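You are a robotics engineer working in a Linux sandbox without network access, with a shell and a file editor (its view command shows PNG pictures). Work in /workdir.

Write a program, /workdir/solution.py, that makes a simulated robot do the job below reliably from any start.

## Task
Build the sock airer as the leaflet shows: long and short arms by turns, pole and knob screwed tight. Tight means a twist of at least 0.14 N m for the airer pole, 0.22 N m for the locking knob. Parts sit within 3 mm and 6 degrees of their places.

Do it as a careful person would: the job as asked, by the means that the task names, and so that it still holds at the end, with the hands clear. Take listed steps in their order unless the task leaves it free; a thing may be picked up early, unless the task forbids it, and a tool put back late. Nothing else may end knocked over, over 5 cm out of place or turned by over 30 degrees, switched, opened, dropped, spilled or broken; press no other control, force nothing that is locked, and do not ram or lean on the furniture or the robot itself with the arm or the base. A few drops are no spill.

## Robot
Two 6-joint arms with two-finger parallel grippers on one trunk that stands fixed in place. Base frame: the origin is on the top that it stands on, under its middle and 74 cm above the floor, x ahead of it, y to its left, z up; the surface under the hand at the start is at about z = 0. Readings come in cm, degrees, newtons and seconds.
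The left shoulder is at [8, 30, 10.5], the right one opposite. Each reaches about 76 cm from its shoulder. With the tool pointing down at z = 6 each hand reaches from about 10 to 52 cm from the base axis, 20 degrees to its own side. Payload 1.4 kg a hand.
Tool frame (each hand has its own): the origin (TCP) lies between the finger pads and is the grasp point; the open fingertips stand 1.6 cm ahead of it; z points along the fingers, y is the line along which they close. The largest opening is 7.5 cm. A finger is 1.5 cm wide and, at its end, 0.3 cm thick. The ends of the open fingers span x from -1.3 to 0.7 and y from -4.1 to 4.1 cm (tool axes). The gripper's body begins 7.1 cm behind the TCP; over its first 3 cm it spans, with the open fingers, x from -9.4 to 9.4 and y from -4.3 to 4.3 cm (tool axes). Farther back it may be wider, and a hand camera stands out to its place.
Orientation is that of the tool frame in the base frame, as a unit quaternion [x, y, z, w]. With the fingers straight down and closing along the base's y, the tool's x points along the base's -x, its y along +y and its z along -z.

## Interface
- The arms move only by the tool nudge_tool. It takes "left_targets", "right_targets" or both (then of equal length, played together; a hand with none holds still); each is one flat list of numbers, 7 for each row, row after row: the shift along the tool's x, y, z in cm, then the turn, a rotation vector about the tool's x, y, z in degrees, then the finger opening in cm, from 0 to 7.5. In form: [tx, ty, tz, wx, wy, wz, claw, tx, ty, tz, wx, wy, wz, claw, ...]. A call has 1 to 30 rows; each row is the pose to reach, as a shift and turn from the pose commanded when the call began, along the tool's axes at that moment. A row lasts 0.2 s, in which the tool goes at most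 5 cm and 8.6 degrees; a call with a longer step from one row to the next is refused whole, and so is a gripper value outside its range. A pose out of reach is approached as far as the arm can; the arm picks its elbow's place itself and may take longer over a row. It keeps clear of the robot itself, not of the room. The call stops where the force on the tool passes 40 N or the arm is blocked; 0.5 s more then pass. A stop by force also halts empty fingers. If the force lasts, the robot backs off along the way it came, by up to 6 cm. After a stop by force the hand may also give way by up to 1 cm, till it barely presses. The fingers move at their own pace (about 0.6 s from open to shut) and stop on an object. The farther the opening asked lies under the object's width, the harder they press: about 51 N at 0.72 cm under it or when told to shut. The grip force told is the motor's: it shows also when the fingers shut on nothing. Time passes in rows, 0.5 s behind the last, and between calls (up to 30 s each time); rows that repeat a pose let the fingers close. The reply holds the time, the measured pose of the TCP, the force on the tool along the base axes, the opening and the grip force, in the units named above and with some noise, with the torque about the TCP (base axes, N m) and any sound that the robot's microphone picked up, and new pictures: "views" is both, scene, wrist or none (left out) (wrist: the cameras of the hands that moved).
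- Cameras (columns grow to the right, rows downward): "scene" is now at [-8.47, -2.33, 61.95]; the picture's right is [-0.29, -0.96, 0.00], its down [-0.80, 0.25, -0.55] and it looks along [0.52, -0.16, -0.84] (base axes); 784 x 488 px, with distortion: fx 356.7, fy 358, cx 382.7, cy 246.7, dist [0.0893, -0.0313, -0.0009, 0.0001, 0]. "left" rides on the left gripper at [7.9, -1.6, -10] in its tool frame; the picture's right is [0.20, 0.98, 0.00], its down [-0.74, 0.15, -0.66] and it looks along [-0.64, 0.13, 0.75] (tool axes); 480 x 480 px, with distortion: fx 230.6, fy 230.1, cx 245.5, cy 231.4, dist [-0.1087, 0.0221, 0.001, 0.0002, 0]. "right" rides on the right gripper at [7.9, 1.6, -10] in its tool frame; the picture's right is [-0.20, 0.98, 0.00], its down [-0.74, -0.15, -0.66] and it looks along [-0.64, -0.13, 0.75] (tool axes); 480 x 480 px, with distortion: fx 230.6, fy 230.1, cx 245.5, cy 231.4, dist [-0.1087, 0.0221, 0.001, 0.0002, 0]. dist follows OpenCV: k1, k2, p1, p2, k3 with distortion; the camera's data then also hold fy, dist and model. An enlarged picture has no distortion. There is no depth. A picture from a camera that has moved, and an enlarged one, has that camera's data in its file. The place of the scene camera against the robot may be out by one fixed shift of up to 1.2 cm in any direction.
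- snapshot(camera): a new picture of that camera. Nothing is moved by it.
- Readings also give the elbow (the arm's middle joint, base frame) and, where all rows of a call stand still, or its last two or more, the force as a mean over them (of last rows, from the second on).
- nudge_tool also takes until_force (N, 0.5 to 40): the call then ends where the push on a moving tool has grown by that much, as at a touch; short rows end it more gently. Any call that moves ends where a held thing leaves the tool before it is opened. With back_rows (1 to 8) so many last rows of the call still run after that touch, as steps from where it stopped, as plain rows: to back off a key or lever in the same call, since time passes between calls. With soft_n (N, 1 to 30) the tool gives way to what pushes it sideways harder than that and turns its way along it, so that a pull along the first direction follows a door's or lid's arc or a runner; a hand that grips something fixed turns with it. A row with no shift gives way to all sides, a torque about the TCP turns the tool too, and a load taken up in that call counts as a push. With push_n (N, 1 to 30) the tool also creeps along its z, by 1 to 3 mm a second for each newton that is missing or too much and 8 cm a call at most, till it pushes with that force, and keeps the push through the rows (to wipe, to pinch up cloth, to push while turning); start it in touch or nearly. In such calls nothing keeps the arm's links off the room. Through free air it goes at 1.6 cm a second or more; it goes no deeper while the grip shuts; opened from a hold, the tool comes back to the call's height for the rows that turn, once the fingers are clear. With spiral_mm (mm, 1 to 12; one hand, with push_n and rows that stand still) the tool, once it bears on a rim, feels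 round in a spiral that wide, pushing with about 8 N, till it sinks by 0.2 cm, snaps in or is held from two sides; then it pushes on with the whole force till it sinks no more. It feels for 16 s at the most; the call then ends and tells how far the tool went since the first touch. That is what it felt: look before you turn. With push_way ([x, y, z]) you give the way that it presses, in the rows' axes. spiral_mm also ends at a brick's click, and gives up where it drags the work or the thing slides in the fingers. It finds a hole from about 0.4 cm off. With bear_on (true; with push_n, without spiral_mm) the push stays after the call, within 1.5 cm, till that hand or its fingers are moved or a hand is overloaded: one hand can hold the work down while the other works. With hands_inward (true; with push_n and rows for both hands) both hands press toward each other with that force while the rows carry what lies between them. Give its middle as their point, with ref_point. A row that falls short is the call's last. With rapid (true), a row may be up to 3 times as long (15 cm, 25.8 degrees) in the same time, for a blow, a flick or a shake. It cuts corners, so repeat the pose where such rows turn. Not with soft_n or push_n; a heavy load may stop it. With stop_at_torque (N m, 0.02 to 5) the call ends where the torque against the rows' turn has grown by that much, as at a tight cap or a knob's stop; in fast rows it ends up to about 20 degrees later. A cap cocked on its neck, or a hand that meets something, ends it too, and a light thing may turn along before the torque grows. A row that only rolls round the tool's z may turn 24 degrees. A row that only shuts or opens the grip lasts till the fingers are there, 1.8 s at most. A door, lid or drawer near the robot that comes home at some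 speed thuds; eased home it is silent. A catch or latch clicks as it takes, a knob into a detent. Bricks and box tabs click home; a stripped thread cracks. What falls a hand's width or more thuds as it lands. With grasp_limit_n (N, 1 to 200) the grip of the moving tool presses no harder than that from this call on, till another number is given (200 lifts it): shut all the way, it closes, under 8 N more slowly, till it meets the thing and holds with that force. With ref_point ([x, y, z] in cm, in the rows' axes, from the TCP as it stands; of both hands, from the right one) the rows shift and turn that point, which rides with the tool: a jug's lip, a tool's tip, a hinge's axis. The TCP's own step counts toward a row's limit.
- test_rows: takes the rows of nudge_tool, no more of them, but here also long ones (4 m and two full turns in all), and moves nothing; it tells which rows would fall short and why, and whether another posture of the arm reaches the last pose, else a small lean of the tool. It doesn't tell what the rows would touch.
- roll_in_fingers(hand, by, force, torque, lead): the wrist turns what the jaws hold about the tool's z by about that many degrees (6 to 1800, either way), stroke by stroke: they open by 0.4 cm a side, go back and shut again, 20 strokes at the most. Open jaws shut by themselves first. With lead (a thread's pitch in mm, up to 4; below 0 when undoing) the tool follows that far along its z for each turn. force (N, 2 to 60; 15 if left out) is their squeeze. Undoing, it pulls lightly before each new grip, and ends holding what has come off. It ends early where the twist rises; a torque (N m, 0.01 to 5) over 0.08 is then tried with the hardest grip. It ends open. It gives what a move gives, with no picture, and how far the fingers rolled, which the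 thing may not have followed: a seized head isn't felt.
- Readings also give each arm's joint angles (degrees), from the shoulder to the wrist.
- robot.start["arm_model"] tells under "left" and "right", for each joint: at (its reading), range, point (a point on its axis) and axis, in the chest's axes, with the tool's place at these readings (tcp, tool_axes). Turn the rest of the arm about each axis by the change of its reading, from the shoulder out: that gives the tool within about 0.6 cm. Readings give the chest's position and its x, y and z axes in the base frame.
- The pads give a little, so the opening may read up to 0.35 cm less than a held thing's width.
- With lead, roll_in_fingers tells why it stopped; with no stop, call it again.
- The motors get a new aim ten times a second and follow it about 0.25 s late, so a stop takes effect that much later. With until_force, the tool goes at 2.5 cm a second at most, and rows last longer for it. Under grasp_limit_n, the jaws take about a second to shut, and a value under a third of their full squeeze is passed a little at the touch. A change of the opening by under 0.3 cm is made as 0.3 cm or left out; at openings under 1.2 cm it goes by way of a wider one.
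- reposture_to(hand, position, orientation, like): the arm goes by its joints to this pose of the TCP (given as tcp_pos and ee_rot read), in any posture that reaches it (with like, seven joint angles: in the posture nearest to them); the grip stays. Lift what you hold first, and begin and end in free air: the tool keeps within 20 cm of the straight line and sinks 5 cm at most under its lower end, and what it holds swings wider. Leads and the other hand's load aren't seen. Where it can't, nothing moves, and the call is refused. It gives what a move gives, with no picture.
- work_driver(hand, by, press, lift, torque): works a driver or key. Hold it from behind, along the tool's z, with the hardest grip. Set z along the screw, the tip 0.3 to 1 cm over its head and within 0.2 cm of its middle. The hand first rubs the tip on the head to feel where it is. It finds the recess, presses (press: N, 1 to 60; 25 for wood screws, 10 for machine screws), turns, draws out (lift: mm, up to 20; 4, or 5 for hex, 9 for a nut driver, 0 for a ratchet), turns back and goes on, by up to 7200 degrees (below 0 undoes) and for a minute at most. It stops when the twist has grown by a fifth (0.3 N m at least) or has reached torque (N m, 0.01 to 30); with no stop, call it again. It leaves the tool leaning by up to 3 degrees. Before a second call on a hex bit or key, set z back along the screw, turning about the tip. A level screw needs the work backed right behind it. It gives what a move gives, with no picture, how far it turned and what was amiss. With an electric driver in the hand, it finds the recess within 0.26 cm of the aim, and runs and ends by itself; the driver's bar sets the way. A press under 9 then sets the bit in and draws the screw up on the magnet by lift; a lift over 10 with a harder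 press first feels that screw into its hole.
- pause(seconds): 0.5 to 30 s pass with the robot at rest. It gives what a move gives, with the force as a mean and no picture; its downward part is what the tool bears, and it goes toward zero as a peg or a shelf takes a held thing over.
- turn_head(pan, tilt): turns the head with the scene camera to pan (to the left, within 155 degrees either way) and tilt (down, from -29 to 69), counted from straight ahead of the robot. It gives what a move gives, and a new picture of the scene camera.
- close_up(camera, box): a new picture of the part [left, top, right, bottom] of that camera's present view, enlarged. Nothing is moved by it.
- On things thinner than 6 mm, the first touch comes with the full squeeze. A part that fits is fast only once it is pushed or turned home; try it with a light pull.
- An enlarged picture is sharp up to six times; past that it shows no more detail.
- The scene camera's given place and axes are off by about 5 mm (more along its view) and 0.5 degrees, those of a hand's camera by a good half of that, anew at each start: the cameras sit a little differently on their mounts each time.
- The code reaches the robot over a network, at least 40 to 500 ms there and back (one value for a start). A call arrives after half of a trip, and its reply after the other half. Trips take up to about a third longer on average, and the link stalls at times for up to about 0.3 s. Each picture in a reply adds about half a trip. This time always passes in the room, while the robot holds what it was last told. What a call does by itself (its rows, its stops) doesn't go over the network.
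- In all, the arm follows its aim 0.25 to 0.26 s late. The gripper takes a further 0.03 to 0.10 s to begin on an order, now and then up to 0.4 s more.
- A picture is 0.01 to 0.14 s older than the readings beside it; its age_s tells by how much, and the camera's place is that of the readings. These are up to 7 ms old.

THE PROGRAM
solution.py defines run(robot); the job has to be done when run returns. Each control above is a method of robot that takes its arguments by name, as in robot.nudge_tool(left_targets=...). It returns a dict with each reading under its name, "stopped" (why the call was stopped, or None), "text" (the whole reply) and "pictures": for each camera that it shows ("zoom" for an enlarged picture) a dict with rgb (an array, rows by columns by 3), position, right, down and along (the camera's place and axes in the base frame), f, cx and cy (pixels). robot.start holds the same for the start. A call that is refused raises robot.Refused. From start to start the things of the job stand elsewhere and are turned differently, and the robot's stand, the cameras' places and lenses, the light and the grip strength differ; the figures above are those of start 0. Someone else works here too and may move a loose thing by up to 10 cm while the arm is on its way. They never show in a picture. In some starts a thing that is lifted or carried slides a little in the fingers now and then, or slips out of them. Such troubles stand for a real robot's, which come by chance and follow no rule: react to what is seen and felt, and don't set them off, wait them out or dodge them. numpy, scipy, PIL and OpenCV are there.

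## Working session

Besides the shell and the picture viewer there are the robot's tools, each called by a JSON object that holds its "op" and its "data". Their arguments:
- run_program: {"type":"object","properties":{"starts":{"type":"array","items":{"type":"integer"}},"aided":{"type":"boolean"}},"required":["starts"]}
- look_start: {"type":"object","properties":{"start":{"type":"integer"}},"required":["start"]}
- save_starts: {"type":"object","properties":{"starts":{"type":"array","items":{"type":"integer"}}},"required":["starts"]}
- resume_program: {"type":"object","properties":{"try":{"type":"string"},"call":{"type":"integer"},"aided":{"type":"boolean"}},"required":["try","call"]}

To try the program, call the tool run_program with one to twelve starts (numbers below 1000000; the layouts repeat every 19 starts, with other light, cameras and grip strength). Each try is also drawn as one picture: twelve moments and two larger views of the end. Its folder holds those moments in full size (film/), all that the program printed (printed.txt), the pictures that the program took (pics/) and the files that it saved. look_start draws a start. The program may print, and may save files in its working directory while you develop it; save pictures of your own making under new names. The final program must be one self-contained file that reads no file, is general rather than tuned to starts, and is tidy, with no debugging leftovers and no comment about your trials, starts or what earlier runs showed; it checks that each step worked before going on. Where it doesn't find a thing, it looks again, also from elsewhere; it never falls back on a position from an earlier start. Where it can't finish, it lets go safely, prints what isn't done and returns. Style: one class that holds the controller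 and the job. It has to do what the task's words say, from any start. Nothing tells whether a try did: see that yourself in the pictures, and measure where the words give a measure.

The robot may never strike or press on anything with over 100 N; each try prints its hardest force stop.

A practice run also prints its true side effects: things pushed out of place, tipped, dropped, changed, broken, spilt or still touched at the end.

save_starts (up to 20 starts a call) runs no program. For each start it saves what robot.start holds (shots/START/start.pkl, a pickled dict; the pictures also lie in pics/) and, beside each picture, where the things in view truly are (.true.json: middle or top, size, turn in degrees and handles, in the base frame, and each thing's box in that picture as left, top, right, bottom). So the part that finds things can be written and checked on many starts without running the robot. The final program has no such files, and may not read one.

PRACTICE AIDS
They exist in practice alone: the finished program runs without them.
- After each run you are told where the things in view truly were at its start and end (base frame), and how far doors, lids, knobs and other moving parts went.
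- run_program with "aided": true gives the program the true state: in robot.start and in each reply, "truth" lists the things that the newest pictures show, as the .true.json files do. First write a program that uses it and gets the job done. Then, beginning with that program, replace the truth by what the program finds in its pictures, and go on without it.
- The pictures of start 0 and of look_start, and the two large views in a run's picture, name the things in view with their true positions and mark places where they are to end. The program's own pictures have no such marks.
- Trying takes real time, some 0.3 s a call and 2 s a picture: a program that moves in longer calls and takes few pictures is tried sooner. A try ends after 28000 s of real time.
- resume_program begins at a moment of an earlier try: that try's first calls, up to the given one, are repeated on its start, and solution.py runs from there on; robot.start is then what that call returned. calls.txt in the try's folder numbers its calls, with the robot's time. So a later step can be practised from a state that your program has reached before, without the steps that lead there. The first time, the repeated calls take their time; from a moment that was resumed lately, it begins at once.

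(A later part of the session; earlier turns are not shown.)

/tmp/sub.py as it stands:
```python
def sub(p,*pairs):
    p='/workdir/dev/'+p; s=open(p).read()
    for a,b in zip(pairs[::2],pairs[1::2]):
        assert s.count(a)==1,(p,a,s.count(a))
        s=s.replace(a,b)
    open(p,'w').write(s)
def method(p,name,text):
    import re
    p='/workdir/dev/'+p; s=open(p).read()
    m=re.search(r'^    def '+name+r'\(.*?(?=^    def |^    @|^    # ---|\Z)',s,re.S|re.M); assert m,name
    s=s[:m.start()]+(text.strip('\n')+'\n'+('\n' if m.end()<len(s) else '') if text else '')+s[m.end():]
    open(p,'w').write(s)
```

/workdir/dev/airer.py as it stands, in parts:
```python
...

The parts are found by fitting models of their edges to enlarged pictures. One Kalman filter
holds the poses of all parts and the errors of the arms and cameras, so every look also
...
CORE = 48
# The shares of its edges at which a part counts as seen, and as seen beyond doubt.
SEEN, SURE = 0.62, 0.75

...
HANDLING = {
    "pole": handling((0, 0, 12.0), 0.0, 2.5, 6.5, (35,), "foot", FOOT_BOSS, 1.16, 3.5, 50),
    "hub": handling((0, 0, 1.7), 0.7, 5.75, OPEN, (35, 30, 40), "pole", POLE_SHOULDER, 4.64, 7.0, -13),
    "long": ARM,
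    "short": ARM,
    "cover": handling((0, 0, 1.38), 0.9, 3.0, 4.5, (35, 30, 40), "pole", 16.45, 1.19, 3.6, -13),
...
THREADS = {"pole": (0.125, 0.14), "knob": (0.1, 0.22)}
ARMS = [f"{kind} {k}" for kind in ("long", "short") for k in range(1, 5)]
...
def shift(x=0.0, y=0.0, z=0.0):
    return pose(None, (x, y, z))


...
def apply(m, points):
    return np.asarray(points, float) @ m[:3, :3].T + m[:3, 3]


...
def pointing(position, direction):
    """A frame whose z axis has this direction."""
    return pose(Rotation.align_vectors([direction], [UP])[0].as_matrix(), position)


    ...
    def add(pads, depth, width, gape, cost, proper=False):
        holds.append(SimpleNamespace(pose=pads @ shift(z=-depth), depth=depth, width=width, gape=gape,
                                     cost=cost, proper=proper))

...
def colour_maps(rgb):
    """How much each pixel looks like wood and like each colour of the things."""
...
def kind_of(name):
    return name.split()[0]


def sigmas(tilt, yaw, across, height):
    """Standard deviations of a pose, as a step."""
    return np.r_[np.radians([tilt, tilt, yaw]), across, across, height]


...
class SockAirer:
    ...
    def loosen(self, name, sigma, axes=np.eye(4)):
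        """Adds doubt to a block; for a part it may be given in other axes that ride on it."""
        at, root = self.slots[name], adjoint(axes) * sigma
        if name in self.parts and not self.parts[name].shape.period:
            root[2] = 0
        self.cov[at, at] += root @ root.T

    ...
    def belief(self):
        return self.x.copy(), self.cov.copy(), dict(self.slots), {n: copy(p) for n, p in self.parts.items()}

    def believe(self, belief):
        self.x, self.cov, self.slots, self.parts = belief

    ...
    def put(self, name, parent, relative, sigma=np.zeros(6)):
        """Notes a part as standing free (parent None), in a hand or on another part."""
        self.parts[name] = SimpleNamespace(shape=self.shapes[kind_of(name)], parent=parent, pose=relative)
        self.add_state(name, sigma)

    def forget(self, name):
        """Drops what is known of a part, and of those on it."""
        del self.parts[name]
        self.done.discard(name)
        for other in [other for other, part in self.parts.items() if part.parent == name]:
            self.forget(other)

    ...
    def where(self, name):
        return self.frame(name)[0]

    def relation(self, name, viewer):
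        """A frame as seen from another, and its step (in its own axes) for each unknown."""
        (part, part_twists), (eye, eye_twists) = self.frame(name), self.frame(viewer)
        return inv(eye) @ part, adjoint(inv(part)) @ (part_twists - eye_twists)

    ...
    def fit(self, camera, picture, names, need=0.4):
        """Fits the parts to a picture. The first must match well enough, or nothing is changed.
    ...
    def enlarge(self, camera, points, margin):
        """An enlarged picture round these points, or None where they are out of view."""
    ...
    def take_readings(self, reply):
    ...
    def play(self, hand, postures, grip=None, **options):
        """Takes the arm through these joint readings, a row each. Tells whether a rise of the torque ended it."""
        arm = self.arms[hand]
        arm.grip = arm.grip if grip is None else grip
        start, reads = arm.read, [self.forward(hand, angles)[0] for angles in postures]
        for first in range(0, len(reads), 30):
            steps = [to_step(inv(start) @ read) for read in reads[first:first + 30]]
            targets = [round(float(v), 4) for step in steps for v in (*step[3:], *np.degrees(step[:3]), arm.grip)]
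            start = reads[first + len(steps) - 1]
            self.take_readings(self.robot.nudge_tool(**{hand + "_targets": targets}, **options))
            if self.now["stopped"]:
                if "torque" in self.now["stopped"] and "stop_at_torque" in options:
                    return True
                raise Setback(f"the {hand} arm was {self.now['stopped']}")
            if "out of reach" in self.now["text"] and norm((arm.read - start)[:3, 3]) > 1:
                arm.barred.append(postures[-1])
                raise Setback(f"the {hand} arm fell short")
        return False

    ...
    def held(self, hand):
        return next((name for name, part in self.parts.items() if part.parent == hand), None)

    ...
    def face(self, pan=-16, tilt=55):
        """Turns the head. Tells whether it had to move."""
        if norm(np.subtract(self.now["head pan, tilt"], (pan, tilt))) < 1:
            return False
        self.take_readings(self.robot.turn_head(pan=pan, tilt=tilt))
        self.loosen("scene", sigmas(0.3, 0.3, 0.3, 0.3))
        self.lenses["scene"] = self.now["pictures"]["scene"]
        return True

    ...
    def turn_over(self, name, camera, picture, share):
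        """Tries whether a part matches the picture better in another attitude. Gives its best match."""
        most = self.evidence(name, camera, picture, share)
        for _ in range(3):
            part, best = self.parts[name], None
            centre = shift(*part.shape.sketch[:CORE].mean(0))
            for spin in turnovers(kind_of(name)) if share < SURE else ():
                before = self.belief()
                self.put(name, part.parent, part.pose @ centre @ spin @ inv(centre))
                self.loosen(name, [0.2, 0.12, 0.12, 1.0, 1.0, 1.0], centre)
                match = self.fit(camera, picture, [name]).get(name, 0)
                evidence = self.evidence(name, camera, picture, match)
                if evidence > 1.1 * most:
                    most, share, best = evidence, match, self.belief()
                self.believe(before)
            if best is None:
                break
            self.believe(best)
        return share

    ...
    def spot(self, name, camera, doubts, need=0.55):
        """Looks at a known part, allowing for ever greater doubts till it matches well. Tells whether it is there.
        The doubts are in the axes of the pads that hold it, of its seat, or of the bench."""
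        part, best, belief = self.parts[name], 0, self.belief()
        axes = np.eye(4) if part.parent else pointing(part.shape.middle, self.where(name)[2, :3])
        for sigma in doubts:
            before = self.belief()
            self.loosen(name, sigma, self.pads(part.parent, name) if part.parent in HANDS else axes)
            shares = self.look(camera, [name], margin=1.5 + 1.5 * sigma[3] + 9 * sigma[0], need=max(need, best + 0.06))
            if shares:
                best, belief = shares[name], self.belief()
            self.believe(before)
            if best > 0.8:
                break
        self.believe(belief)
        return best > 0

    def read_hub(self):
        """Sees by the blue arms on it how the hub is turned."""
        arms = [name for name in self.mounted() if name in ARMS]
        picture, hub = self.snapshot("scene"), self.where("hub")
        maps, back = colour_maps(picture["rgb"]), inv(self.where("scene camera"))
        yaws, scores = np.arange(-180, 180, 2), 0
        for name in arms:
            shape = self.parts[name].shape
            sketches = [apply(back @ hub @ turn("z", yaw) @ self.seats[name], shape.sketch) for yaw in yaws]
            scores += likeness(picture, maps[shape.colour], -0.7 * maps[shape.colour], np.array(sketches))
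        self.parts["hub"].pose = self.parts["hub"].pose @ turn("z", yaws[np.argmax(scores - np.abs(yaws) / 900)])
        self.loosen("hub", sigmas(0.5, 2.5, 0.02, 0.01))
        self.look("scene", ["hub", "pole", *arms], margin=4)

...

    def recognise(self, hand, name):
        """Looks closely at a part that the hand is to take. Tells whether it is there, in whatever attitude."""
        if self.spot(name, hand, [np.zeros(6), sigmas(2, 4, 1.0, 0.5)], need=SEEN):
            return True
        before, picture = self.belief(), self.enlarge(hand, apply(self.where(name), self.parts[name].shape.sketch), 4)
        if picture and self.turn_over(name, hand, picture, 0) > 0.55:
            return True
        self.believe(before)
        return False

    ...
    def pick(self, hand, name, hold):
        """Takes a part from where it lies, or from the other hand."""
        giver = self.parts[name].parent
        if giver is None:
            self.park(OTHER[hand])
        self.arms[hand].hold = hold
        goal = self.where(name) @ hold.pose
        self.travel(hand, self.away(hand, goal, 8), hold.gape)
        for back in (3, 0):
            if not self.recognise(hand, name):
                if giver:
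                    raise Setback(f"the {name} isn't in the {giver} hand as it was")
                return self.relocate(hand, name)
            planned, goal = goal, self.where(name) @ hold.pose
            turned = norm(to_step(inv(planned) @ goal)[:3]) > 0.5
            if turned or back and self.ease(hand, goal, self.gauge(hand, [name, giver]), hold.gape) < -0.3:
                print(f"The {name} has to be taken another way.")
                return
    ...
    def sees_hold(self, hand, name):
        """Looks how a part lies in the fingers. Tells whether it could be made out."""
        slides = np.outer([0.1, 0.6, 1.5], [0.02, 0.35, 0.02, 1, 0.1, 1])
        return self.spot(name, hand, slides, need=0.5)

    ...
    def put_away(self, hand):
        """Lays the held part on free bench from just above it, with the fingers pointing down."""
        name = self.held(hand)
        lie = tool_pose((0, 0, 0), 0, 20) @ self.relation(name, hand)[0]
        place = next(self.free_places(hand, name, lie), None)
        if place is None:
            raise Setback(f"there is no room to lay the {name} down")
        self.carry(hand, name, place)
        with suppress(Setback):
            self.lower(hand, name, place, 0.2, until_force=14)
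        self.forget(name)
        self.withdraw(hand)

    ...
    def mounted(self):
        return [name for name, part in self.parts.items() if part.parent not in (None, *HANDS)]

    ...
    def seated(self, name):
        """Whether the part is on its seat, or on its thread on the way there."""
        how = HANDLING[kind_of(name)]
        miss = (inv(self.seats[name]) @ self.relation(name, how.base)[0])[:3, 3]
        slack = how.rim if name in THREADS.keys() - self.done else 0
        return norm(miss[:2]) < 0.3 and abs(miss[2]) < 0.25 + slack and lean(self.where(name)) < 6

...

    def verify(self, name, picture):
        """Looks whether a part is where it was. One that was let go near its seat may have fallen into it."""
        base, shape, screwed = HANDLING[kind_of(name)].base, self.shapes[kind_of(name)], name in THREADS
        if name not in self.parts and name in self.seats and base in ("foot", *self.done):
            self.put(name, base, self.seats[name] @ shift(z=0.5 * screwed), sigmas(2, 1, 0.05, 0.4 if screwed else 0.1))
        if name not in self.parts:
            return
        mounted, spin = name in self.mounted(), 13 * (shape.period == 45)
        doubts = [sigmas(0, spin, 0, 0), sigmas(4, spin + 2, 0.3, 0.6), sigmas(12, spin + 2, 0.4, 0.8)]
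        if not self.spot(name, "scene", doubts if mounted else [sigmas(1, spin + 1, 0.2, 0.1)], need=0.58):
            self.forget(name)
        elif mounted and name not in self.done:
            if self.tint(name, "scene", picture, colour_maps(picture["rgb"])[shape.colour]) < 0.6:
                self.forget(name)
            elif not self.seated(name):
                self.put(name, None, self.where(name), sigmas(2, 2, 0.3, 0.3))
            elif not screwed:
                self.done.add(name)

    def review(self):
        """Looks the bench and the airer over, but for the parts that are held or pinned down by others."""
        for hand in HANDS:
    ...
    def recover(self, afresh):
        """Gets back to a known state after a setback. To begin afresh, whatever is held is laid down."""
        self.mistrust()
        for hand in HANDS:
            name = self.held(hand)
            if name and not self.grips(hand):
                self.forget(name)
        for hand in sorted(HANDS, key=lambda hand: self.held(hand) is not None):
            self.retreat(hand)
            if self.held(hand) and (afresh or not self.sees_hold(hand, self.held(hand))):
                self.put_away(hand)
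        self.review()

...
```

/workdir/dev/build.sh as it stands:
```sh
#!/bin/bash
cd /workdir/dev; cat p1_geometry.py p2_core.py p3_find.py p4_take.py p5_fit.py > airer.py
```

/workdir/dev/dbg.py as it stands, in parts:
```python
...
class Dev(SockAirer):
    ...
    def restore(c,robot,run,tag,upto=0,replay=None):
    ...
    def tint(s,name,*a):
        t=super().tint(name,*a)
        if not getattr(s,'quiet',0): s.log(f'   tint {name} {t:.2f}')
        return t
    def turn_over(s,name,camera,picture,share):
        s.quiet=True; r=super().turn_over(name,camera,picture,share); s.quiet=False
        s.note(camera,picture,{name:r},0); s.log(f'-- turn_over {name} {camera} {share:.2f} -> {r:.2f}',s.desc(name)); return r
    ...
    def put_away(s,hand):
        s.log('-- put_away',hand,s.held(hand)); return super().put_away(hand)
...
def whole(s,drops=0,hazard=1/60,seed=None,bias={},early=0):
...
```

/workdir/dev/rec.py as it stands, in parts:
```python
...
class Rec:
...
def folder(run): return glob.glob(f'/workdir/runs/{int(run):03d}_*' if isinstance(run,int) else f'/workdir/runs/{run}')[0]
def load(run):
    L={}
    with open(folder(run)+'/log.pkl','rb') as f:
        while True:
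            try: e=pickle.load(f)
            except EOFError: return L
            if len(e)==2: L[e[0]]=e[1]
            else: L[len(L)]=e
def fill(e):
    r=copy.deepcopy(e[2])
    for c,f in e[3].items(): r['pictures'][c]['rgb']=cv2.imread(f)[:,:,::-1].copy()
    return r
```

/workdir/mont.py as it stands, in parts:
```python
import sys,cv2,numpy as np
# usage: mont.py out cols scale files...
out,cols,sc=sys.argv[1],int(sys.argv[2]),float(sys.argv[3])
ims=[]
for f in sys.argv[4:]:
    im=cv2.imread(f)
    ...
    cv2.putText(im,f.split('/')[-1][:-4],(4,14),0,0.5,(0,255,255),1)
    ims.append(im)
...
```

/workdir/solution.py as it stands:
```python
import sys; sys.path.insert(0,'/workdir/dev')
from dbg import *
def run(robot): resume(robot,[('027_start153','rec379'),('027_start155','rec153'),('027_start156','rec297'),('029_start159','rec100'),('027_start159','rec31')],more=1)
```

{"op": "resume_program", "data": {"try": "027_start156", "call": 297, "aided": true}}

```text
start 156: the program ran to its end; ended at 625 s after 93 calls; force stops 0; side effects: none; picture: runs/033_start156/film.png
truly, at the start (base frame, cm): airer hub middle [43.2, 9.7, 1.6], turned 16.0 degrees; long airer arm middle [29.4, 17.6, 3.0], turned 0.0 degrees; long airer arm middle [29.4, 13.2, 3.0], turned 0.0 degrees; long airer arm middle [29.4, 8.8, 3.0], turned 0.0 degrees; long airer arm middle [29.4, 4.4, 3.0], turned 0.0 degrees; short airer arm middle [27.6, -40.4, 3.0], turned 0.0 degrees; short airer arm middle [27.6, -44.8, 3.0], turned 0.0 degrees; short airer arm middle [27.6, -49.2, 3.0], turned 0.0 degrees; short airer arm middle [27.6, -53.6, 3.0], turned 0.0 degrees; hub cover middle [32.6, 26.0, 0.7], turned 126.0 degrees; airer pole middle [47.5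, -55.5, 10.4], turned -90.0 degrees; locking knob middle [50.1, -38.3, 2.6], turned 86.0 degrees; airer foot middle [33.0, -18.0, 2.3], turned -90.0 degrees
truly, at the end (base frame, cm): airer hub middle [33.0, -18.0, 18.0], turned -79.0 degrees; long airer arm middle [34.6, -26.2, 18.4], turned -79.0 degrees; long airer arm middle [24.8, -19.5, 18.4], turned -169.0 degrees; long airer arm middle [31.5, -9.7, 18.4], turned 101.0 degrees; long airer arm middle [41.3, -16.4, 18.4], turned 11.0 degrees; short airer arm middle [38.6, -21.7, 18.5], turned -34.0 degrees; short airer arm middle [27.6, -44.8, 3.0], turned 0.0 degrees; short airer arm middle [27.6, -49.2, 3.0], turned 0.0 degrees; short airer arm middle [27.6, -53.6, 3.0], turned 0.0 degrees; hub cover middle [32.6, 26.0, 0.7], turned 126.0 degrees; airer pole middle [33.0, -18.0, 12.8], turned 14.0 degrees; locking knob middle [50.1, -38.3, 2.6], turned 86.0 degrees; airer foot middle [33.0, -18.0, 2.3], turned -90.0 degrees; leaflet middle [64.6, -24.5, 13.3], turned -92.0 degrees
027_start156 rec297 0.0
Setback: resumed.
enough ['hub', 'long 1', 'long 2', 'long 3', 'long 4', 'pole', 'short 1']
```

```bash
cd /workdir/runs; grep -E "pole|^(--|==|PRINT)" 031_start159/dev.txt | grep -v -E "stroke|checkpoint" | head -40 | cut -c1-150; echo; grep -E "^(--|!!|==|PRINT|   TRUE|   missing)" 027_start155/dev.txt | grep -v checkpoint | sed -n '8,40p' | cut -c1-150
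```

```text
PRINT Setback: resumed.
== RECOVER resumed
[106] fit scene x5.9 pole:0.17 sur 2.6
[107] fit scene x5.2 pole:0.24 sur 2.2
[108] fit scene x4.5 pole:0.27 sur 3.2
-- identify pole scene: None
   TRUE airer pole [30.2, -19.4, 13.0] 47.0 20 [3.6, 22.4]
   missing ['pole'] done 0
-- identify pole scene: None
-- identify pole scene: None
-- identify pole scene: None
-- identify pole scene: None
-- identify pole scene: None
-- identify pole scene: None
-- identify pole right: None
-- identify pole right: None
-- identify pole scene: None
-- identify pole scene: None
-- identify pole left: None
-- identify pole left: None
-- identify pole right: None
-- identify pole right: None
-- identify pole scene: None
-- identify pole scene: None
-- identify pole left: None
-- identify pole left: None
PRINT Setback: the pole is nowhere to be seen.
== RECOVER the pole is nowhere to be seen
[218] fit scene x5.9 pole:0.25 sur 1.9
[219] fit scene x5.2 pole:0.32 sur 4.8
[220] fit scene x4.5 pole:0.32 sur 3.2
-- identify pole scene: None
   TRUE airer pole [30.2, -19.4, 13.0] 47.0 20 [3.6, 22.4]
   missing ['pole'] done 0
-- identify pole scene: None
-- identify pole scene: None
-- identify pole scene: None
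-- identify pole scene: None
-- identify pole scene: None
-- identify pole scene: None

-- identify hub scene: mid [39.1 13.6  1.6] lean 0 low 0.0 x [ 0.96  0.27 -0.  ]
   TRUE airer hub [38.3, 13.9, 1.6] 106.0 0 [0.0, 3.2]
   TRUE hub cover [37.1, -4.0, 0.7] 50.0 0 [0.0, 1.3]
   missing [] done 1
-- pick hub right from None mid [39.1 13.6  1.6] lean 0 low 0.0 x [ 0.96  0.27 -0.  ] hold [-0.3 -0.3  2.3] tilt 35 proper
!! INJECT drop hub mid [39.1 13.6  2.4] lean 0 low 0.8 x [ 0.96  0.27 -0.01]
PRINT Setback: injected drop.
== RECOVER injected drop
-- identify hub scene: mid [40.4 13.4  1.6] lean 0 low 0.0 x [ 0.98  0.2  -0.  ]
-- identify long 2 scene: mid [36.2 13.2  1.6] lean 177 low -0.0 x [-1.    0.02  0.04]
   TRUE airer hub [39.5, 13.6, 1.6] 102.0 0 [0.0, 3.2]
   TRUE long airer arm [28.4, 13.4, 3.2] -1.0 30 [1.4, 5.1]
   TRUE hub cover [37.1, -4.0, 0.7] 50.0 0 [0.0, 1.3]
   missing [] done 1
-- pick hub right from None mid [40.4 13.4  1.6] lean 0 low 0.0 x [ 0.98  0.2  -0.  ] hold [-0.2 -0.2  2.3] tilt 30 proper
PRINT The hub isn't where it was seen.
-- identify hub right: mid [47.1 13.   1.6] lean 0 low -0.0 x [0.98 0.2  0.  ]
-- pick hub right from None mid [47.1 13.   1.6] lean 0 low -0.0 x [0.98 0.2  0.  ] hold [-0.3 -0.3  2.3] tilt 35 proper
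PRINT The hub is fitted.
-- pick long 4 right from None mid [30.1  4.1  3.1] lean 0 low 1.2 x [ 1. -0.  0.] hold [ 4.5  0.  -0.1] tilt 30 proper
PRINT The long 4 is fitted.
-- pick long 3 right from None mid [30.2  8.5  3. ] lean 0 low 1.1 x [ 1. -0.  0.] hold [ 4.5  0.  -0.1] tilt 30 proper
PRINT The long 3 is fitted.
-- pick long 2 left from None mid [36.1 13.1  1.6] lean 177 low -0.0 x [-1.    0.02  0.04] hold [ 2.3 -0.  -1.8] tilt 165 
PRINT The long 2 isn't where it was seen.
-- identify long 2 left: mid [30.8 13.   3. ] lean 0 low 1.1 x [-1.    0.06  0.  ]
-- pick long 2 left from None mid [30.8 13.   3. ] lean 0 low 1.1 x [-1.    0.06  0.  ] hold [13.1 -0.   0.6] tilt 42 
PRINT The long 2 isn't where it was seen.
-- identify long 2 left: None
-- identify long 2 scene: None
-- identify long 2 scene: mid [30.8 13.   2.3] lean 163 low 0.3 x [-0.99 -0.01  0.12]
-- pick long 2 left from None mid [30.8 13.   2.3] lean 163 low 0.3 x [-0.99 -0.01  0.12] hold [ 2.7 -0.  -1.8] tilt 150 
PRINT The long 2 isn't where it was seen.
```

```bash
cd /workdir; sed -i 's/more=1)/more=5,calls=500)/' solution.py; cat solution.py | tail -1
```

```text
def run(robot): resume(robot,[('027_start153','rec379'),('027_start155','rec153'),('027_start156','rec297'),('029_start159','rec100'),('027_start159','rec31')],more=5,calls=500)
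```

{"op": "resume_program", "data": {"try": "027_start155", "call": 153, "aided": true}}

```text
start 155: the program ran to its end; ended at 891 s after 371 calls; force stops 0; side effects: none; picture: runs/034_start155/film.png
truly, at the start (base frame, cm): airer hub middle [43.6, 17.6, 1.6], turned 95.0 degrees; long airer arm middle [29.4, 17.6, 3.0], turned 0.0 degrees; long airer arm middle [29.4, 13.2, 3.0], turned 0.0 degrees; long airer arm middle [29.4, 8.8, 3.0], turned 0.0 degrees; long airer arm middle [29.4, 4.4, 3.0], turned 0.0 degrees; short airer arm middle [27.6, -40.4, 3.0], turned 0.0 degrees; short airer arm middle [27.6, -44.8, 3.0], turned 0.0 degrees; short airer arm middle [27.6, -49.2, 3.0], turned 0.0 degrees; short airer arm middle [27.6, -53.6, 3.0], turned 0.0 degrees; hub cover middle [37.1, -4.0, 0.7], turned 50.0 degrees; airer pole middle [47.5, -55.5, 10.4], turned -90.0 degrees; locking knob middle [52.7, -41.3, 1.6], turned 107.0 degrees; airer foot middle [33.0, -18.0, 2.3], turned -90.0 degrees
truly, at the end (base frame, cm): airer hub middle [33.0, -18.0, 18.0], turned 100.0 degrees; long airer arm middle [41.3, -16.6, 18.4], turned 10.0 degrees; long airer arm middle [34.5, -26.3, 18.4], turned -80.0 degrees; long airer arm middle [24.8, -19.5, 18.4], turned -170.0 degrees; long airer arm middle [31.6, -9.7, 18.4], turned 100.0 degrees; short airer arm middle [27.6, -40.4, 3.0], turned 0.0 degrees; short airer arm middle [27.6, -44.8, 3.0], turned 0.0 degrees; short airer arm middle [27.6, -49.2, 3.0], turned 0.0 degrees; short airer arm middle [27.6, -53.6, 3.0], turned 0.0 degrees; hub cover middle [37.1, -4.0, 0.7], turned 50.0 degrees; airer pole middle [33.0, -18.0, 12.8], turned 15.0 degrees; locking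 knob middle [52.7, -41.3, 1.6], turned 107.0 degrees; airer foot middle [33.0, -18.0, 2.3], turned -90.0 degrees; leaflet middle [62.9, -13.0, 13.3], turned -91.0 degrees
027_start155 rec153 0.0
Setback: resumed.
The hub isn't where it was seen.
Setback: the long 2 doesn't stand as it was set down.
Setback: the long 2 doesn't go home.
Setback: the long 2 doesn't stand as it was set down.
enough ['hub', 'long 1', 'long 2', 'long 3', 'long 4', 'pole']
```

```bash
cd /workdir/runs; grep -E "^(--|!!|==|PRINT|   TRUE|   missing)" 034_start155/dev.txt | grep -v checkpoint | cut -c1-150 | head -50
```

```text
PRINT Setback: resumed.
== RECOVER resumed
-- turn_over hub scene 0.86 -> 0.86 mid [40.3 13.6  1.6] lean 0 low 0.0 x [ 0.98  0.22 -0.  ]
-- identify hub scene: mid [40.3 13.6  1.6] lean 0 low 0.0 x [ 0.98  0.22 -0.  ]
-- turn_over long 2 scene 0.56 -> 0.56 mid [31.4 13.3  1.6] lean 177 low -0.0 x [-1.    0.01  0.05]
-- identify long 2 scene: mid [31.4 13.3  1.6] lean 177 low -0.0 x [-1.    0.01  0.05]
   TRUE airer hub [39.4, 13.7, 1.6] 103.0 0 [0.0, 3.2]
   TRUE long airer arm [28.4, 13.4, 3.2] -1.0 30 [1.4, 5.1]
   TRUE hub cover [37.1, -4.0, 0.7] 50.0 0 [0.0, 1.3]
   missing [] done 1
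-- pick hub right from None mid [40.2 13.6  1.6] lean 0 low 0.0 x [ 0.98  0.22 -0.  ] hold [-0.3 -0.3  2.3] tilt 35 proper
-- turn_over hub right 0.00 -> 0.00 mid [40.2 13.6  1.6] lean 0 low 0.0 x [ 0.98  0.22 -0.  ]
PRINT The hub isn't where it was seen.
-- turn_over hub right 0.90 -> 0.90 mid [46.8 13.   1.6] lean 0 low -0.0 x [ 0.96  0.27 -0.  ]
-- identify hub right: mid [46.8 13.   1.6] lean 0 low -0.0 x [ 0.96  0.27 -0.  ]
-- pick hub right from None mid [46.8 13.   1.6] lean 0 low -0.0 x [ 0.96  0.27 -0.  ] hold [-0.3 -0.3  2.3] tilt 35 proper
PRINT The hub is fitted.
-- pick long 4 right from None mid [30.1  4.1  3.1] lean 0 low 1.2 x [ 1. -0.  0.] hold [ 4.5  0.  -0.1] tilt 30 proper
PRINT The long 4 is fitted.
-- pick long 3 right from None mid [30.1  8.5  3. ] lean 0 low 1.1 x [ 1. -0.  0.] hold [ 4.5  0.  -0.1] tilt 30 proper
PRINT The long 3 is fitted.
-- pick long 2 left from None mid [31.3 13.2  1.6] lean 177 low -0.0 x [-1.    0.01  0.05] hold [ 2.3 -0.  -1.8] tilt 165 
-- stand left long 2 False
-- pick long 2 right from left mid [27.4  1.7 25.1] lean 92 low 19.3 x [-0.61  0.15  0.78] hold [6.5 0.  0.5] tilt 0 
PRINT Setback: the long 2 doesn't stand as it was set down.
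== RECOVER the long 2 doesn't stand as it was set down
   TRUE long airer arm [17.9, -6.1, 1.6] -147.0 177 [-0.7, 3.8]
   TRUE long airer arm [39.9, -22.8, 18.4] -34.0 3 [16.1, 20.6]
   TRUE long airer arm [28.2, -24.9, 18.2] -125.0 4 [15.9, 20.6]
   missing [] done 4
-- pick long 2 right from None mid [18.2 -6.4  1.1] lean 5 low -0.2 x [ 0.84  0.53 -0.09] hold [ 4.5  0.  -0.1] tilt 30 proper
PRINT Setback: the long 2 doesn't go home.
== RECOVER the long 2 doesn't go home
   TRUE long airer arm [-11.0, -68.5, 15.7] 68.0 157 [11.2, 20.2]
   TRUE long airer arm [39.8, -22.9, 18.3] -35.0 3 [16.0, 20.6]
   TRUE long airer arm [28.1, -24.9, 18.3] -125.0 3 [16.0, 20.6]
   missing [] done 4
PRINT Setback: the long 2 doesn't stand as it was set down.
== RECOVER the long 2 doesn't stand as it was set down
-- identify long 2 scene: None
   TRUE long airer arm [15.9, -63.5, 1.6] 108.0 177 [-0.7, 3.8]
   TRUE long airer arm [39.8, -22.9, 18.3] -35.0 3 [16.0, 20.6]
   TRUE long airer arm [28.1, -24.9, 18.3] -125.0 3 [16.0, 20.6]
   missing ['long 2'] done 4
-- identify long 2 scene: None
-- identify long 2 scene: None
-- identify long 2 scene: None
-- identify long 2 scene: None
-- identify long 2 scene: None
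-- identify long 2 scene: None
```

```bash
cd /workdir/runs; awk '/-- pick long 2 left/{f=1} f' 034_start155/dev.txt | grep -E "long2|long 2|RECOVER" | grep -v -E "checkpoint|identify.*None" | head -60 | cut -c1-130
```

```text
-- pick long 2 left from None mid [31.3 13.2  1.6] lean 177 low -0.0 x [-1.    0.01  0.05] hold [ 2.3 -0.  -1.8] tilt 165 
[278] fit left x2.0 long2:0.62 sur 3.4
[279] fit left x1.8 long2:0.59 sur 2.7
[281] fit left x1.7 long2:0.40 sur 4.1
[282] fit left x1.4 long2:0.63 sur 3.8
[283] at long 2 left dev [ 0.04 -0.07  0.07] [-0.1 -0.3  0.3] sd 0.28 F[-1.9, 3.1, 0.1] Tz -0.03 o2.64 g0.2 
[284] shut long 2 left dev [-0.    0.26  0.08] [-0.9 -0.5  0.6] sd 0.28 F[3.7, -0.8, 2.7] Tz -0.03 o0.84 g38.7 
[286] fit left x1.4 long2:0.78 sur 3.1
[287] fit left x1.4 long2:0.83 sur 2.6
[288] fit left x1.1 long2:0.87 sur 1.2
[288] held long 2 left dev [1.57 0.03 0.54] [-0.2 -1.7 -0.1] sd 0.26 F[-0.4, 0.8, -3.2] Tz -0.01 o0.84 g38.9 
-- stand left long 2 False
[290] fit left x1.3 long2:0.81 sur 1.8
[290] held long 2 left dev [1.55 0.02 0.41] [-0.1 -2.8  0.2] sd 0.26 F[2.3, -1.4, -0.9] Tz 0.03 o0.84 g38.2 
-- pick long 2 right from left mid [27.4  1.7 25.1] lean 92 low 19.3 x [-0.61  0.15  0.78] hold [6.5 0.  0.5] tilt 0 
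[293] fit right x2.2 long2:0.69 sur 3.8
[294] fit right x1.8 long2:0.92 sur 2.4
[296] fit right x1.9 long2:0.54 sur 3.6
[297] fit right x1.5 long2:0.79 sur 1.5
[298] at long 2 right dev [-0.03  0.02 -0.07] [0.  0.2 0.6] sd 0.13 F[-0.7, -2.1, -1.4] Tz 0.07 o2.61 g0.0 
[299] shut long 2 right dev [-0.05  0.03 -0.02] [ 0.1 -0.2  0.5] sd 0.13 F[0.3, -0.7, 1.6] Tz 0.1 o0.81 g40.5 
[302] fit right x1.6 long2:0.81 sur 4.2
[302] held long 2 right dev [-0.05 -0.12 -0.15] [0.2 0.4 1.2] sd 0.08 F[0.7, -0.1, 1.6] Tz 0.01 o0.81 g41.3 
[305] fit right x1.6 long2:0.80 sur 1.4
[305] held long 2 right dev [-0.02 -0.1  -0.24] [0.4 0.3 1.2] sd 0.08 F[1.5, 0.7, 0.2] Tz 0.03 o0.78 g40.7 
[306] fit scene x6.0 long2:0.70 sur 3.0
[307] down long 2 at [ 12.59 -10.04   3.26] sd 0.22 F[-0.2, -0.8, 4.4] Tz 0.04 o0.78 g40.6 
[310] fit right x2.1 long2:0.49 sur 2.3
PRINT Setback: the long 2 doesn't stand as it was set down.
== RECOVER the long 2 doesn't stand as it was set down
[322] fit scene x6.0 long2:0.76 sur 2.8
-- pick long 2 right from None mid [18.2 -6.4  1.1] lean 5 low -0.2 x [ 0.84  0.53 -0.09] hold [ 4.5  0.  -0.1] tilt 30 proper
[336] fit right x2.9 long2:0.61 sur 2.9
[337] fit right x2.2 long2:0.62 sur 2.1
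[339] fit right x2.6 long2:0.54 sur 1.6
[340] fit right x1.9 long2:0.62 sur 0.5
[341] at long 2 right dev [-0.   -0.02 -0.11] [ 0.2 -0.3 -0. ] sd 0.13 F[-0.9, 0.5, 2.3] Tz -0.05 o2.7 g0.0 
[342] shut long 2 right dev [-0.01 -0.04  0.03] [ 0.4  0.  -0.4] sd 0.13 F[0.2, 0.0, -0.9] Tz 0.01 o0.81 g42.5 
[344] fit right x2.3 long2:0.62 sur 3.4
[345] fit right x1.9 long2:0.62 sur 1.8
[346] fit right x1.5 long2:0.32 sur 4.2
[346] held long 2 right dev [-0.14 -0.01 -0.17] [-0.6 -3.3  0.4] sd 0.08 F[1.4, 0.4, -3.5] Tz 0.04 o0.81 g42.5 
[348] fit right x2.3 long2:0.66 sur 2.2
[349] fit right x2.0 long2:0.61 sur 1.1
[350] fit right x1.5 long2:0.60 sur 3.2
[350] held long 2 right dev [-0.14 -0.01 -0.17] [-1.  -4.3  0.5] sd 0.08 F[-2.2, 0.2, -2.5] Tz 0.0 o0.81 g42.1 
[351] fit right x1.5 long2:0.60 hub:0.83 pole:0.66 long3:0.83 long4:0.94 sur 2.8
[351] fit right x1.5 long2:0.63 hub:0.83 pole:0.67 long3:0.83 long4:0.94 sur 2.4
[351] watch long 2 off [-0.11 -0.13  4.8 ] [-1.5  0.1 -0.9] sd 0.04 F[-2.2, 0.2, -2.5] Tz 0.0 o0.81 g42.1 
[354] fit right x1.5 long2:0.78 hub:0.87 pole:0.68 long3:0.84 long4:0.98 sur 3.1
[354] fit scene x6.1 long2:0.67 hub:0.87 pole:0.76 long3:0.92 long4:1.00 sur 3.6
[354] watch long 2 off [-0.02  0.14  3.45] [ 0.1 -0.1  0.1] sd 0.01 F[3.8, 1.8, 2.8] Tz -0.05 o0.81 g42.2 
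[356] crept long 2 off [-0.02 -0.03  3.02] [0.1 0.1 0.1] sd 0.03 F[4.2, 1.9, 2.6] Tz -0.06 o0.81 g42.3 
[359] fit right x1.6 long2:0.86 hub:0.85 pole:0.71 long3:0.80 long4:0.98 sur 2.9
[359] fit scene x6.1 long2:0.74 hub:0.88 pole:0.72 long3:0.86 long4:1.00 sur 3.4
[359] watch long 2 off [ 0.02 -0.08  2.32] [-0.1 -0.2  0.2] sd 0.01 F[5.5, 0.8, 2.3] Tz -0.04 o0.81 g41.5 
[362] fit right x1.8 long2:0.83 hub:0.82 pole:0.64 long3:0.81 long4:0.99 sur 5.6
[362] fit scene x6.0 long2:0.81 hub:0.88 pole:0.74 long3:0.78 long4:1.00 sur 4.2
[362] watch long 2 off [ 0.06 -0.03  0.27] [-0.1 -2.  -0.1] sd 0.02 F[2.8, -0.4, 7.8] Tz -0.02 o0.81 g42.1 
[365] fit right x1.8 long2:0.84 hub:0.82 pole:0.66 long3:0.78 long4:1.00 sur 4.2
```

```bash
cd /workdir/runs/034_start155; python /workdir/mont.py /tmp/m.png 4 0.8 ov/0278.jpg ov/0288.jpg ov/0294.jpg ov/0302.jpg ov/0310.jpg ov/0337.jpg ov/0350.jpg ov/0359.jpg 2>&1 | tail -1
```

```text
(no output)
```

View /tmp/m.png

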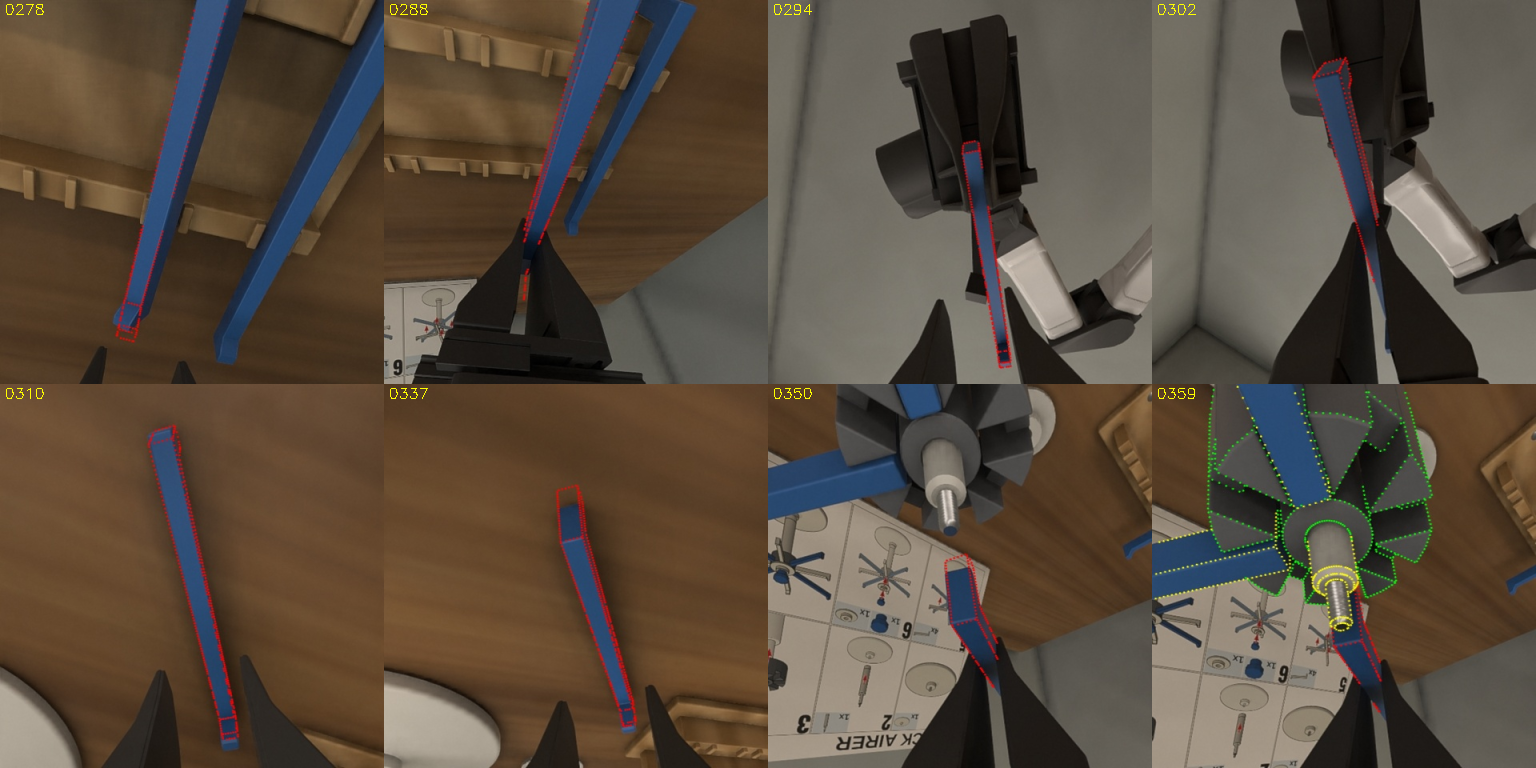

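```bash
cd /workdir/dev; python - <<'EOF'
import sys; sys.path.insert(0,'/tmp')
from sub import *
method('p4_take.py','recognise','')
sub('p4_take.py','if not self.recognise(hand, name):','if not self.recognise(name, hand, [np.zeros(6), sigmas(2, 4, 1.0, 0.5)]):')
sub('p1_geometry.py','SEEN, SURE = 0.62, 0.75','SEEN, SURE = 0.62, 0.85')
sub('p3_find.py','''    def read_hub(self):''','''    def recognise(self, name, camera, doubts):
        """Looks at a part that may have tumbled. Tells whether it is there, in whatever attitude."""
        share = self.spot(name, camera, doubts, need=SEEN)
        if share < (SURE if camera == "scene" else SEEN):
            before = self.belief()
            picture = self.enlarge(camera, apply(self.where(name), self.parts[name].shape.sketch), 4)
            if picture and self.turn_over(name, camera, picture, share) > 0.55:
                return True
            self.believe(before)
        return share > 0

    def read_hub(self):''','''        return best > 0
''','''        return best
''','till it matches well. Tells whether it is there.\n        The doubts','till it matches well. Gives its match, or 0.\n        The doubts',
'''            centre = shift(*part.shape.sketch[:CORE].mean(0))
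''','''            centre = shift(part.shape.middle[0], 0, part.shape.sketch[:CORE, 2].mean())
''','''                self.loosen(name, [0.2, 0.12, 0.12, 1.0, 1.0, 1.0], centre)
''','''                eye = apply(inv(centre), self.relation(camera + " camera", name)[0][:3, 3])
                self.loosen(name, [0.2, 0.12, 0.12, 0.9, 0.9, 0.9], centre)
                self.loosen(name, sigmas(0, 0, 0, norm(eye) / 30), centre @ pointing((0, 0, 0), eye))
''')
method('p5_fit.py','verify','''
    def verify(self, name, picture):
        """Looks whether a part is where it was. One that was let go near its seat may have fallen into it."""
        base, shape, screwed = HANDLING[kind_of(name)].base, self.shapes[kind_of(name)], name in THREADS
        if name not in self.parts and name in self.seats and base in ("foot", *self.done):
            self.put(name, base, self.seats[name] @ shift(z=0.5 * screwed), sigmas(2, 1, 0.05, 0.4 if screwed else 0.1))
        spin = 13 * (shape.period == 45)
        doubts = [sigmas(0, spin, 0, 0), sigmas(4, spin + 2, 0.3, 0.6), sigmas(12, spin + 2, 0.4, 0.8)]
        if name not in self.mounted():
            if name in self.parts and not self.recognise(name, "scene", [sigmas(1, spin + 1, 0.2, 0.1)]):
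                self.forget(name)
        elif not self.spot(name, "scene", doubts, need=0.58):
            self.forget(name)
        elif name not in self.done:
            if self.tint(name, "scene", picture, colour_maps(picture["rgb"])[shape.colour]) < 0.6:
                self.forget(name)
            elif not self.seated(name):
                self.put(name, None, self.where(name), sigmas(2, 2, 0.3, 0.3))
            elif not screwed:
                self.done.add(name)
''')
sub('p5_fit.py','''            if self.held(hand) and (afresh or not self.sees_hold(hand, self.held(hand))):
                self.put_away(hand)
''','''            name = self.held(hand)
            if name in ARMS:
                self.recognise(name, "scene", [sigmas(1, 1, 0.2, 0.2)])
            if name and (afresh or not self.sees_hold(hand, name)):
                self.put_away(hand)
''')
EOF
./build.sh; cat > /tmp/t3.py <<'EOF'
import sys; sys.path.insert(0,'/workdir/dev')
from dbg import *
import airer,time
Dev.out='/tmp/ov'
# offline: flipped hypothesis on a recorded scene zoom
def test(run,tag,call,name,start=None):
    s=Dev.restore(None,run,tag); L=rec.load(run); r=rec.fill(L[call]); pic=r['pictures']['zoom']
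    k=max(n for n in L if n<=call and L[n][0] in('nudge_tool','turn_head') and not isinstance(L[n][2],str)); s.take_readings(rec.fill(L[k]))
    if start is not None: s.put(name,None,start,sigmas(1,2,.5,.1))
    else: s.loosen(name,sigmas(1,2,.3,.1))
    sh=s.fit('scene',pic,[name]).get(name,0); t=time.time(); s.robot.n=call; s.turn_over(name,'scene',pic,sh); print(time.time()-t)
import re
txt=open(rec.folder('034_start155')+'/dev.txt').read()
print(re.findall(r'checkpoint (.*) call (\d+)',txt)); print([l for l in txt.split('\n')[:40] if 'long2' in l])
test('034_start155','rec310',322,'long 2')
EOF
python /tmp/t3.py
```

```text
[('rec153', '153'), ('hub', '174'), ('long 4', '212'), ('long 3', '245'), ('long 2', '274'), ('rec310', '310'), ('long 2', '333'), ('rec371', '371'), ('long 2', '394'), ('rec403', '403'), ('long 2', '425'), ('long 1', '494')]
['[162] fit scene x5.6 long2:0.50 sur 3.3', '[173] fit scene x5.6 long2:40.37 sur 7.0', '[173] fit scene x5.6 long2:0.56 sur 0.0']
[310] fit scene x6.0 long2:0.75 sur 2.4
[322] fit scene x6.0 long2:0.95 sur 0.0
-- turn_over long 2 scene 0.75 -> 0.95 mid [18.4 -6.3  1.8] lean 177 low 0.2 x [-0.84 -0.54  0.06]
1.869318962097168
```

```bash
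cd /workdir/dev; sed -i '/^print(re/d; /^test(/d' /tmp/t3.py; cat >> /tmp/t3.py <<'EOF'
test('034_start155','rec153',162,'long 2')
test('034_start155','hub',173,'long 2')
EOF
python /tmp/t3.py; python /workdir/mont.py /tmp/m.png 2 0.8 /tmp/ov/0162.jpg /tmp/ov/0173.jpg
```

```text
[153] fit scene x5.6 long2:0.46 sur 2.0
[162] fit scene x5.6 long2:0.93 sur 0.0
-- turn_over long 2 scene 0.46 -> 0.93 mid [29.2 13.1  3.4] lean 31 low 1.5 x [ 1.   -0.03  0.  ]
1.7997057437896729
[174] fit scene x5.6 long2:0.52 sur 3.4
[173] fit scene x5.6 long2:0.93 sur 0.0
-- turn_over long 2 scene 0.52 -> 0.93 mid [29.2 13.2  3.3] lean 31 low 1.4 x [ 1.   -0.03  0.  ]
3.688725233078003
```

View /tmp/m.png

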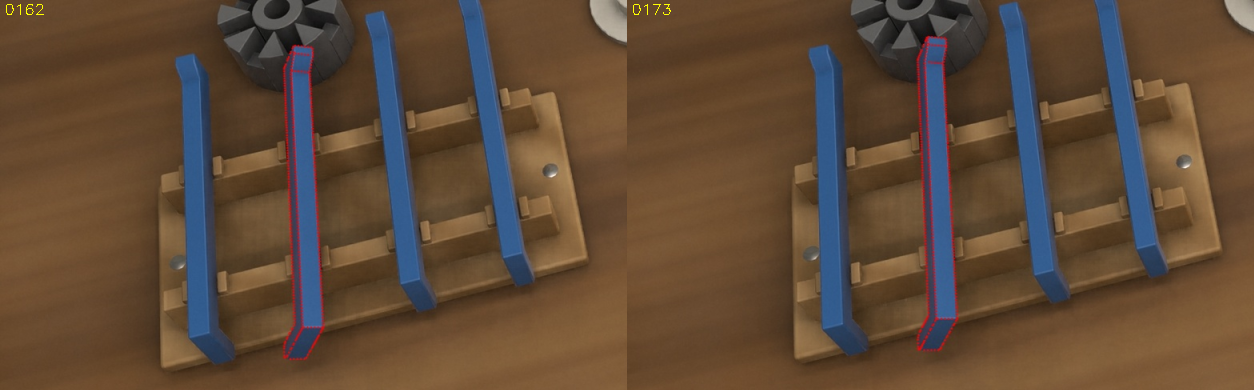

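```bash
cd /workdir; cp dev/airer.py dev/airer_035.py; cat > solution.py <<'EOF'
import sys; sys.path.insert(0,'/workdir/dev')
from dbg import *
def run(robot): whole(Dev(Rec(robot)), drops=3, hazard=1/500, early=0.35, bias={'long':2,'short':2})
EOF
```

```text
(no output)
```

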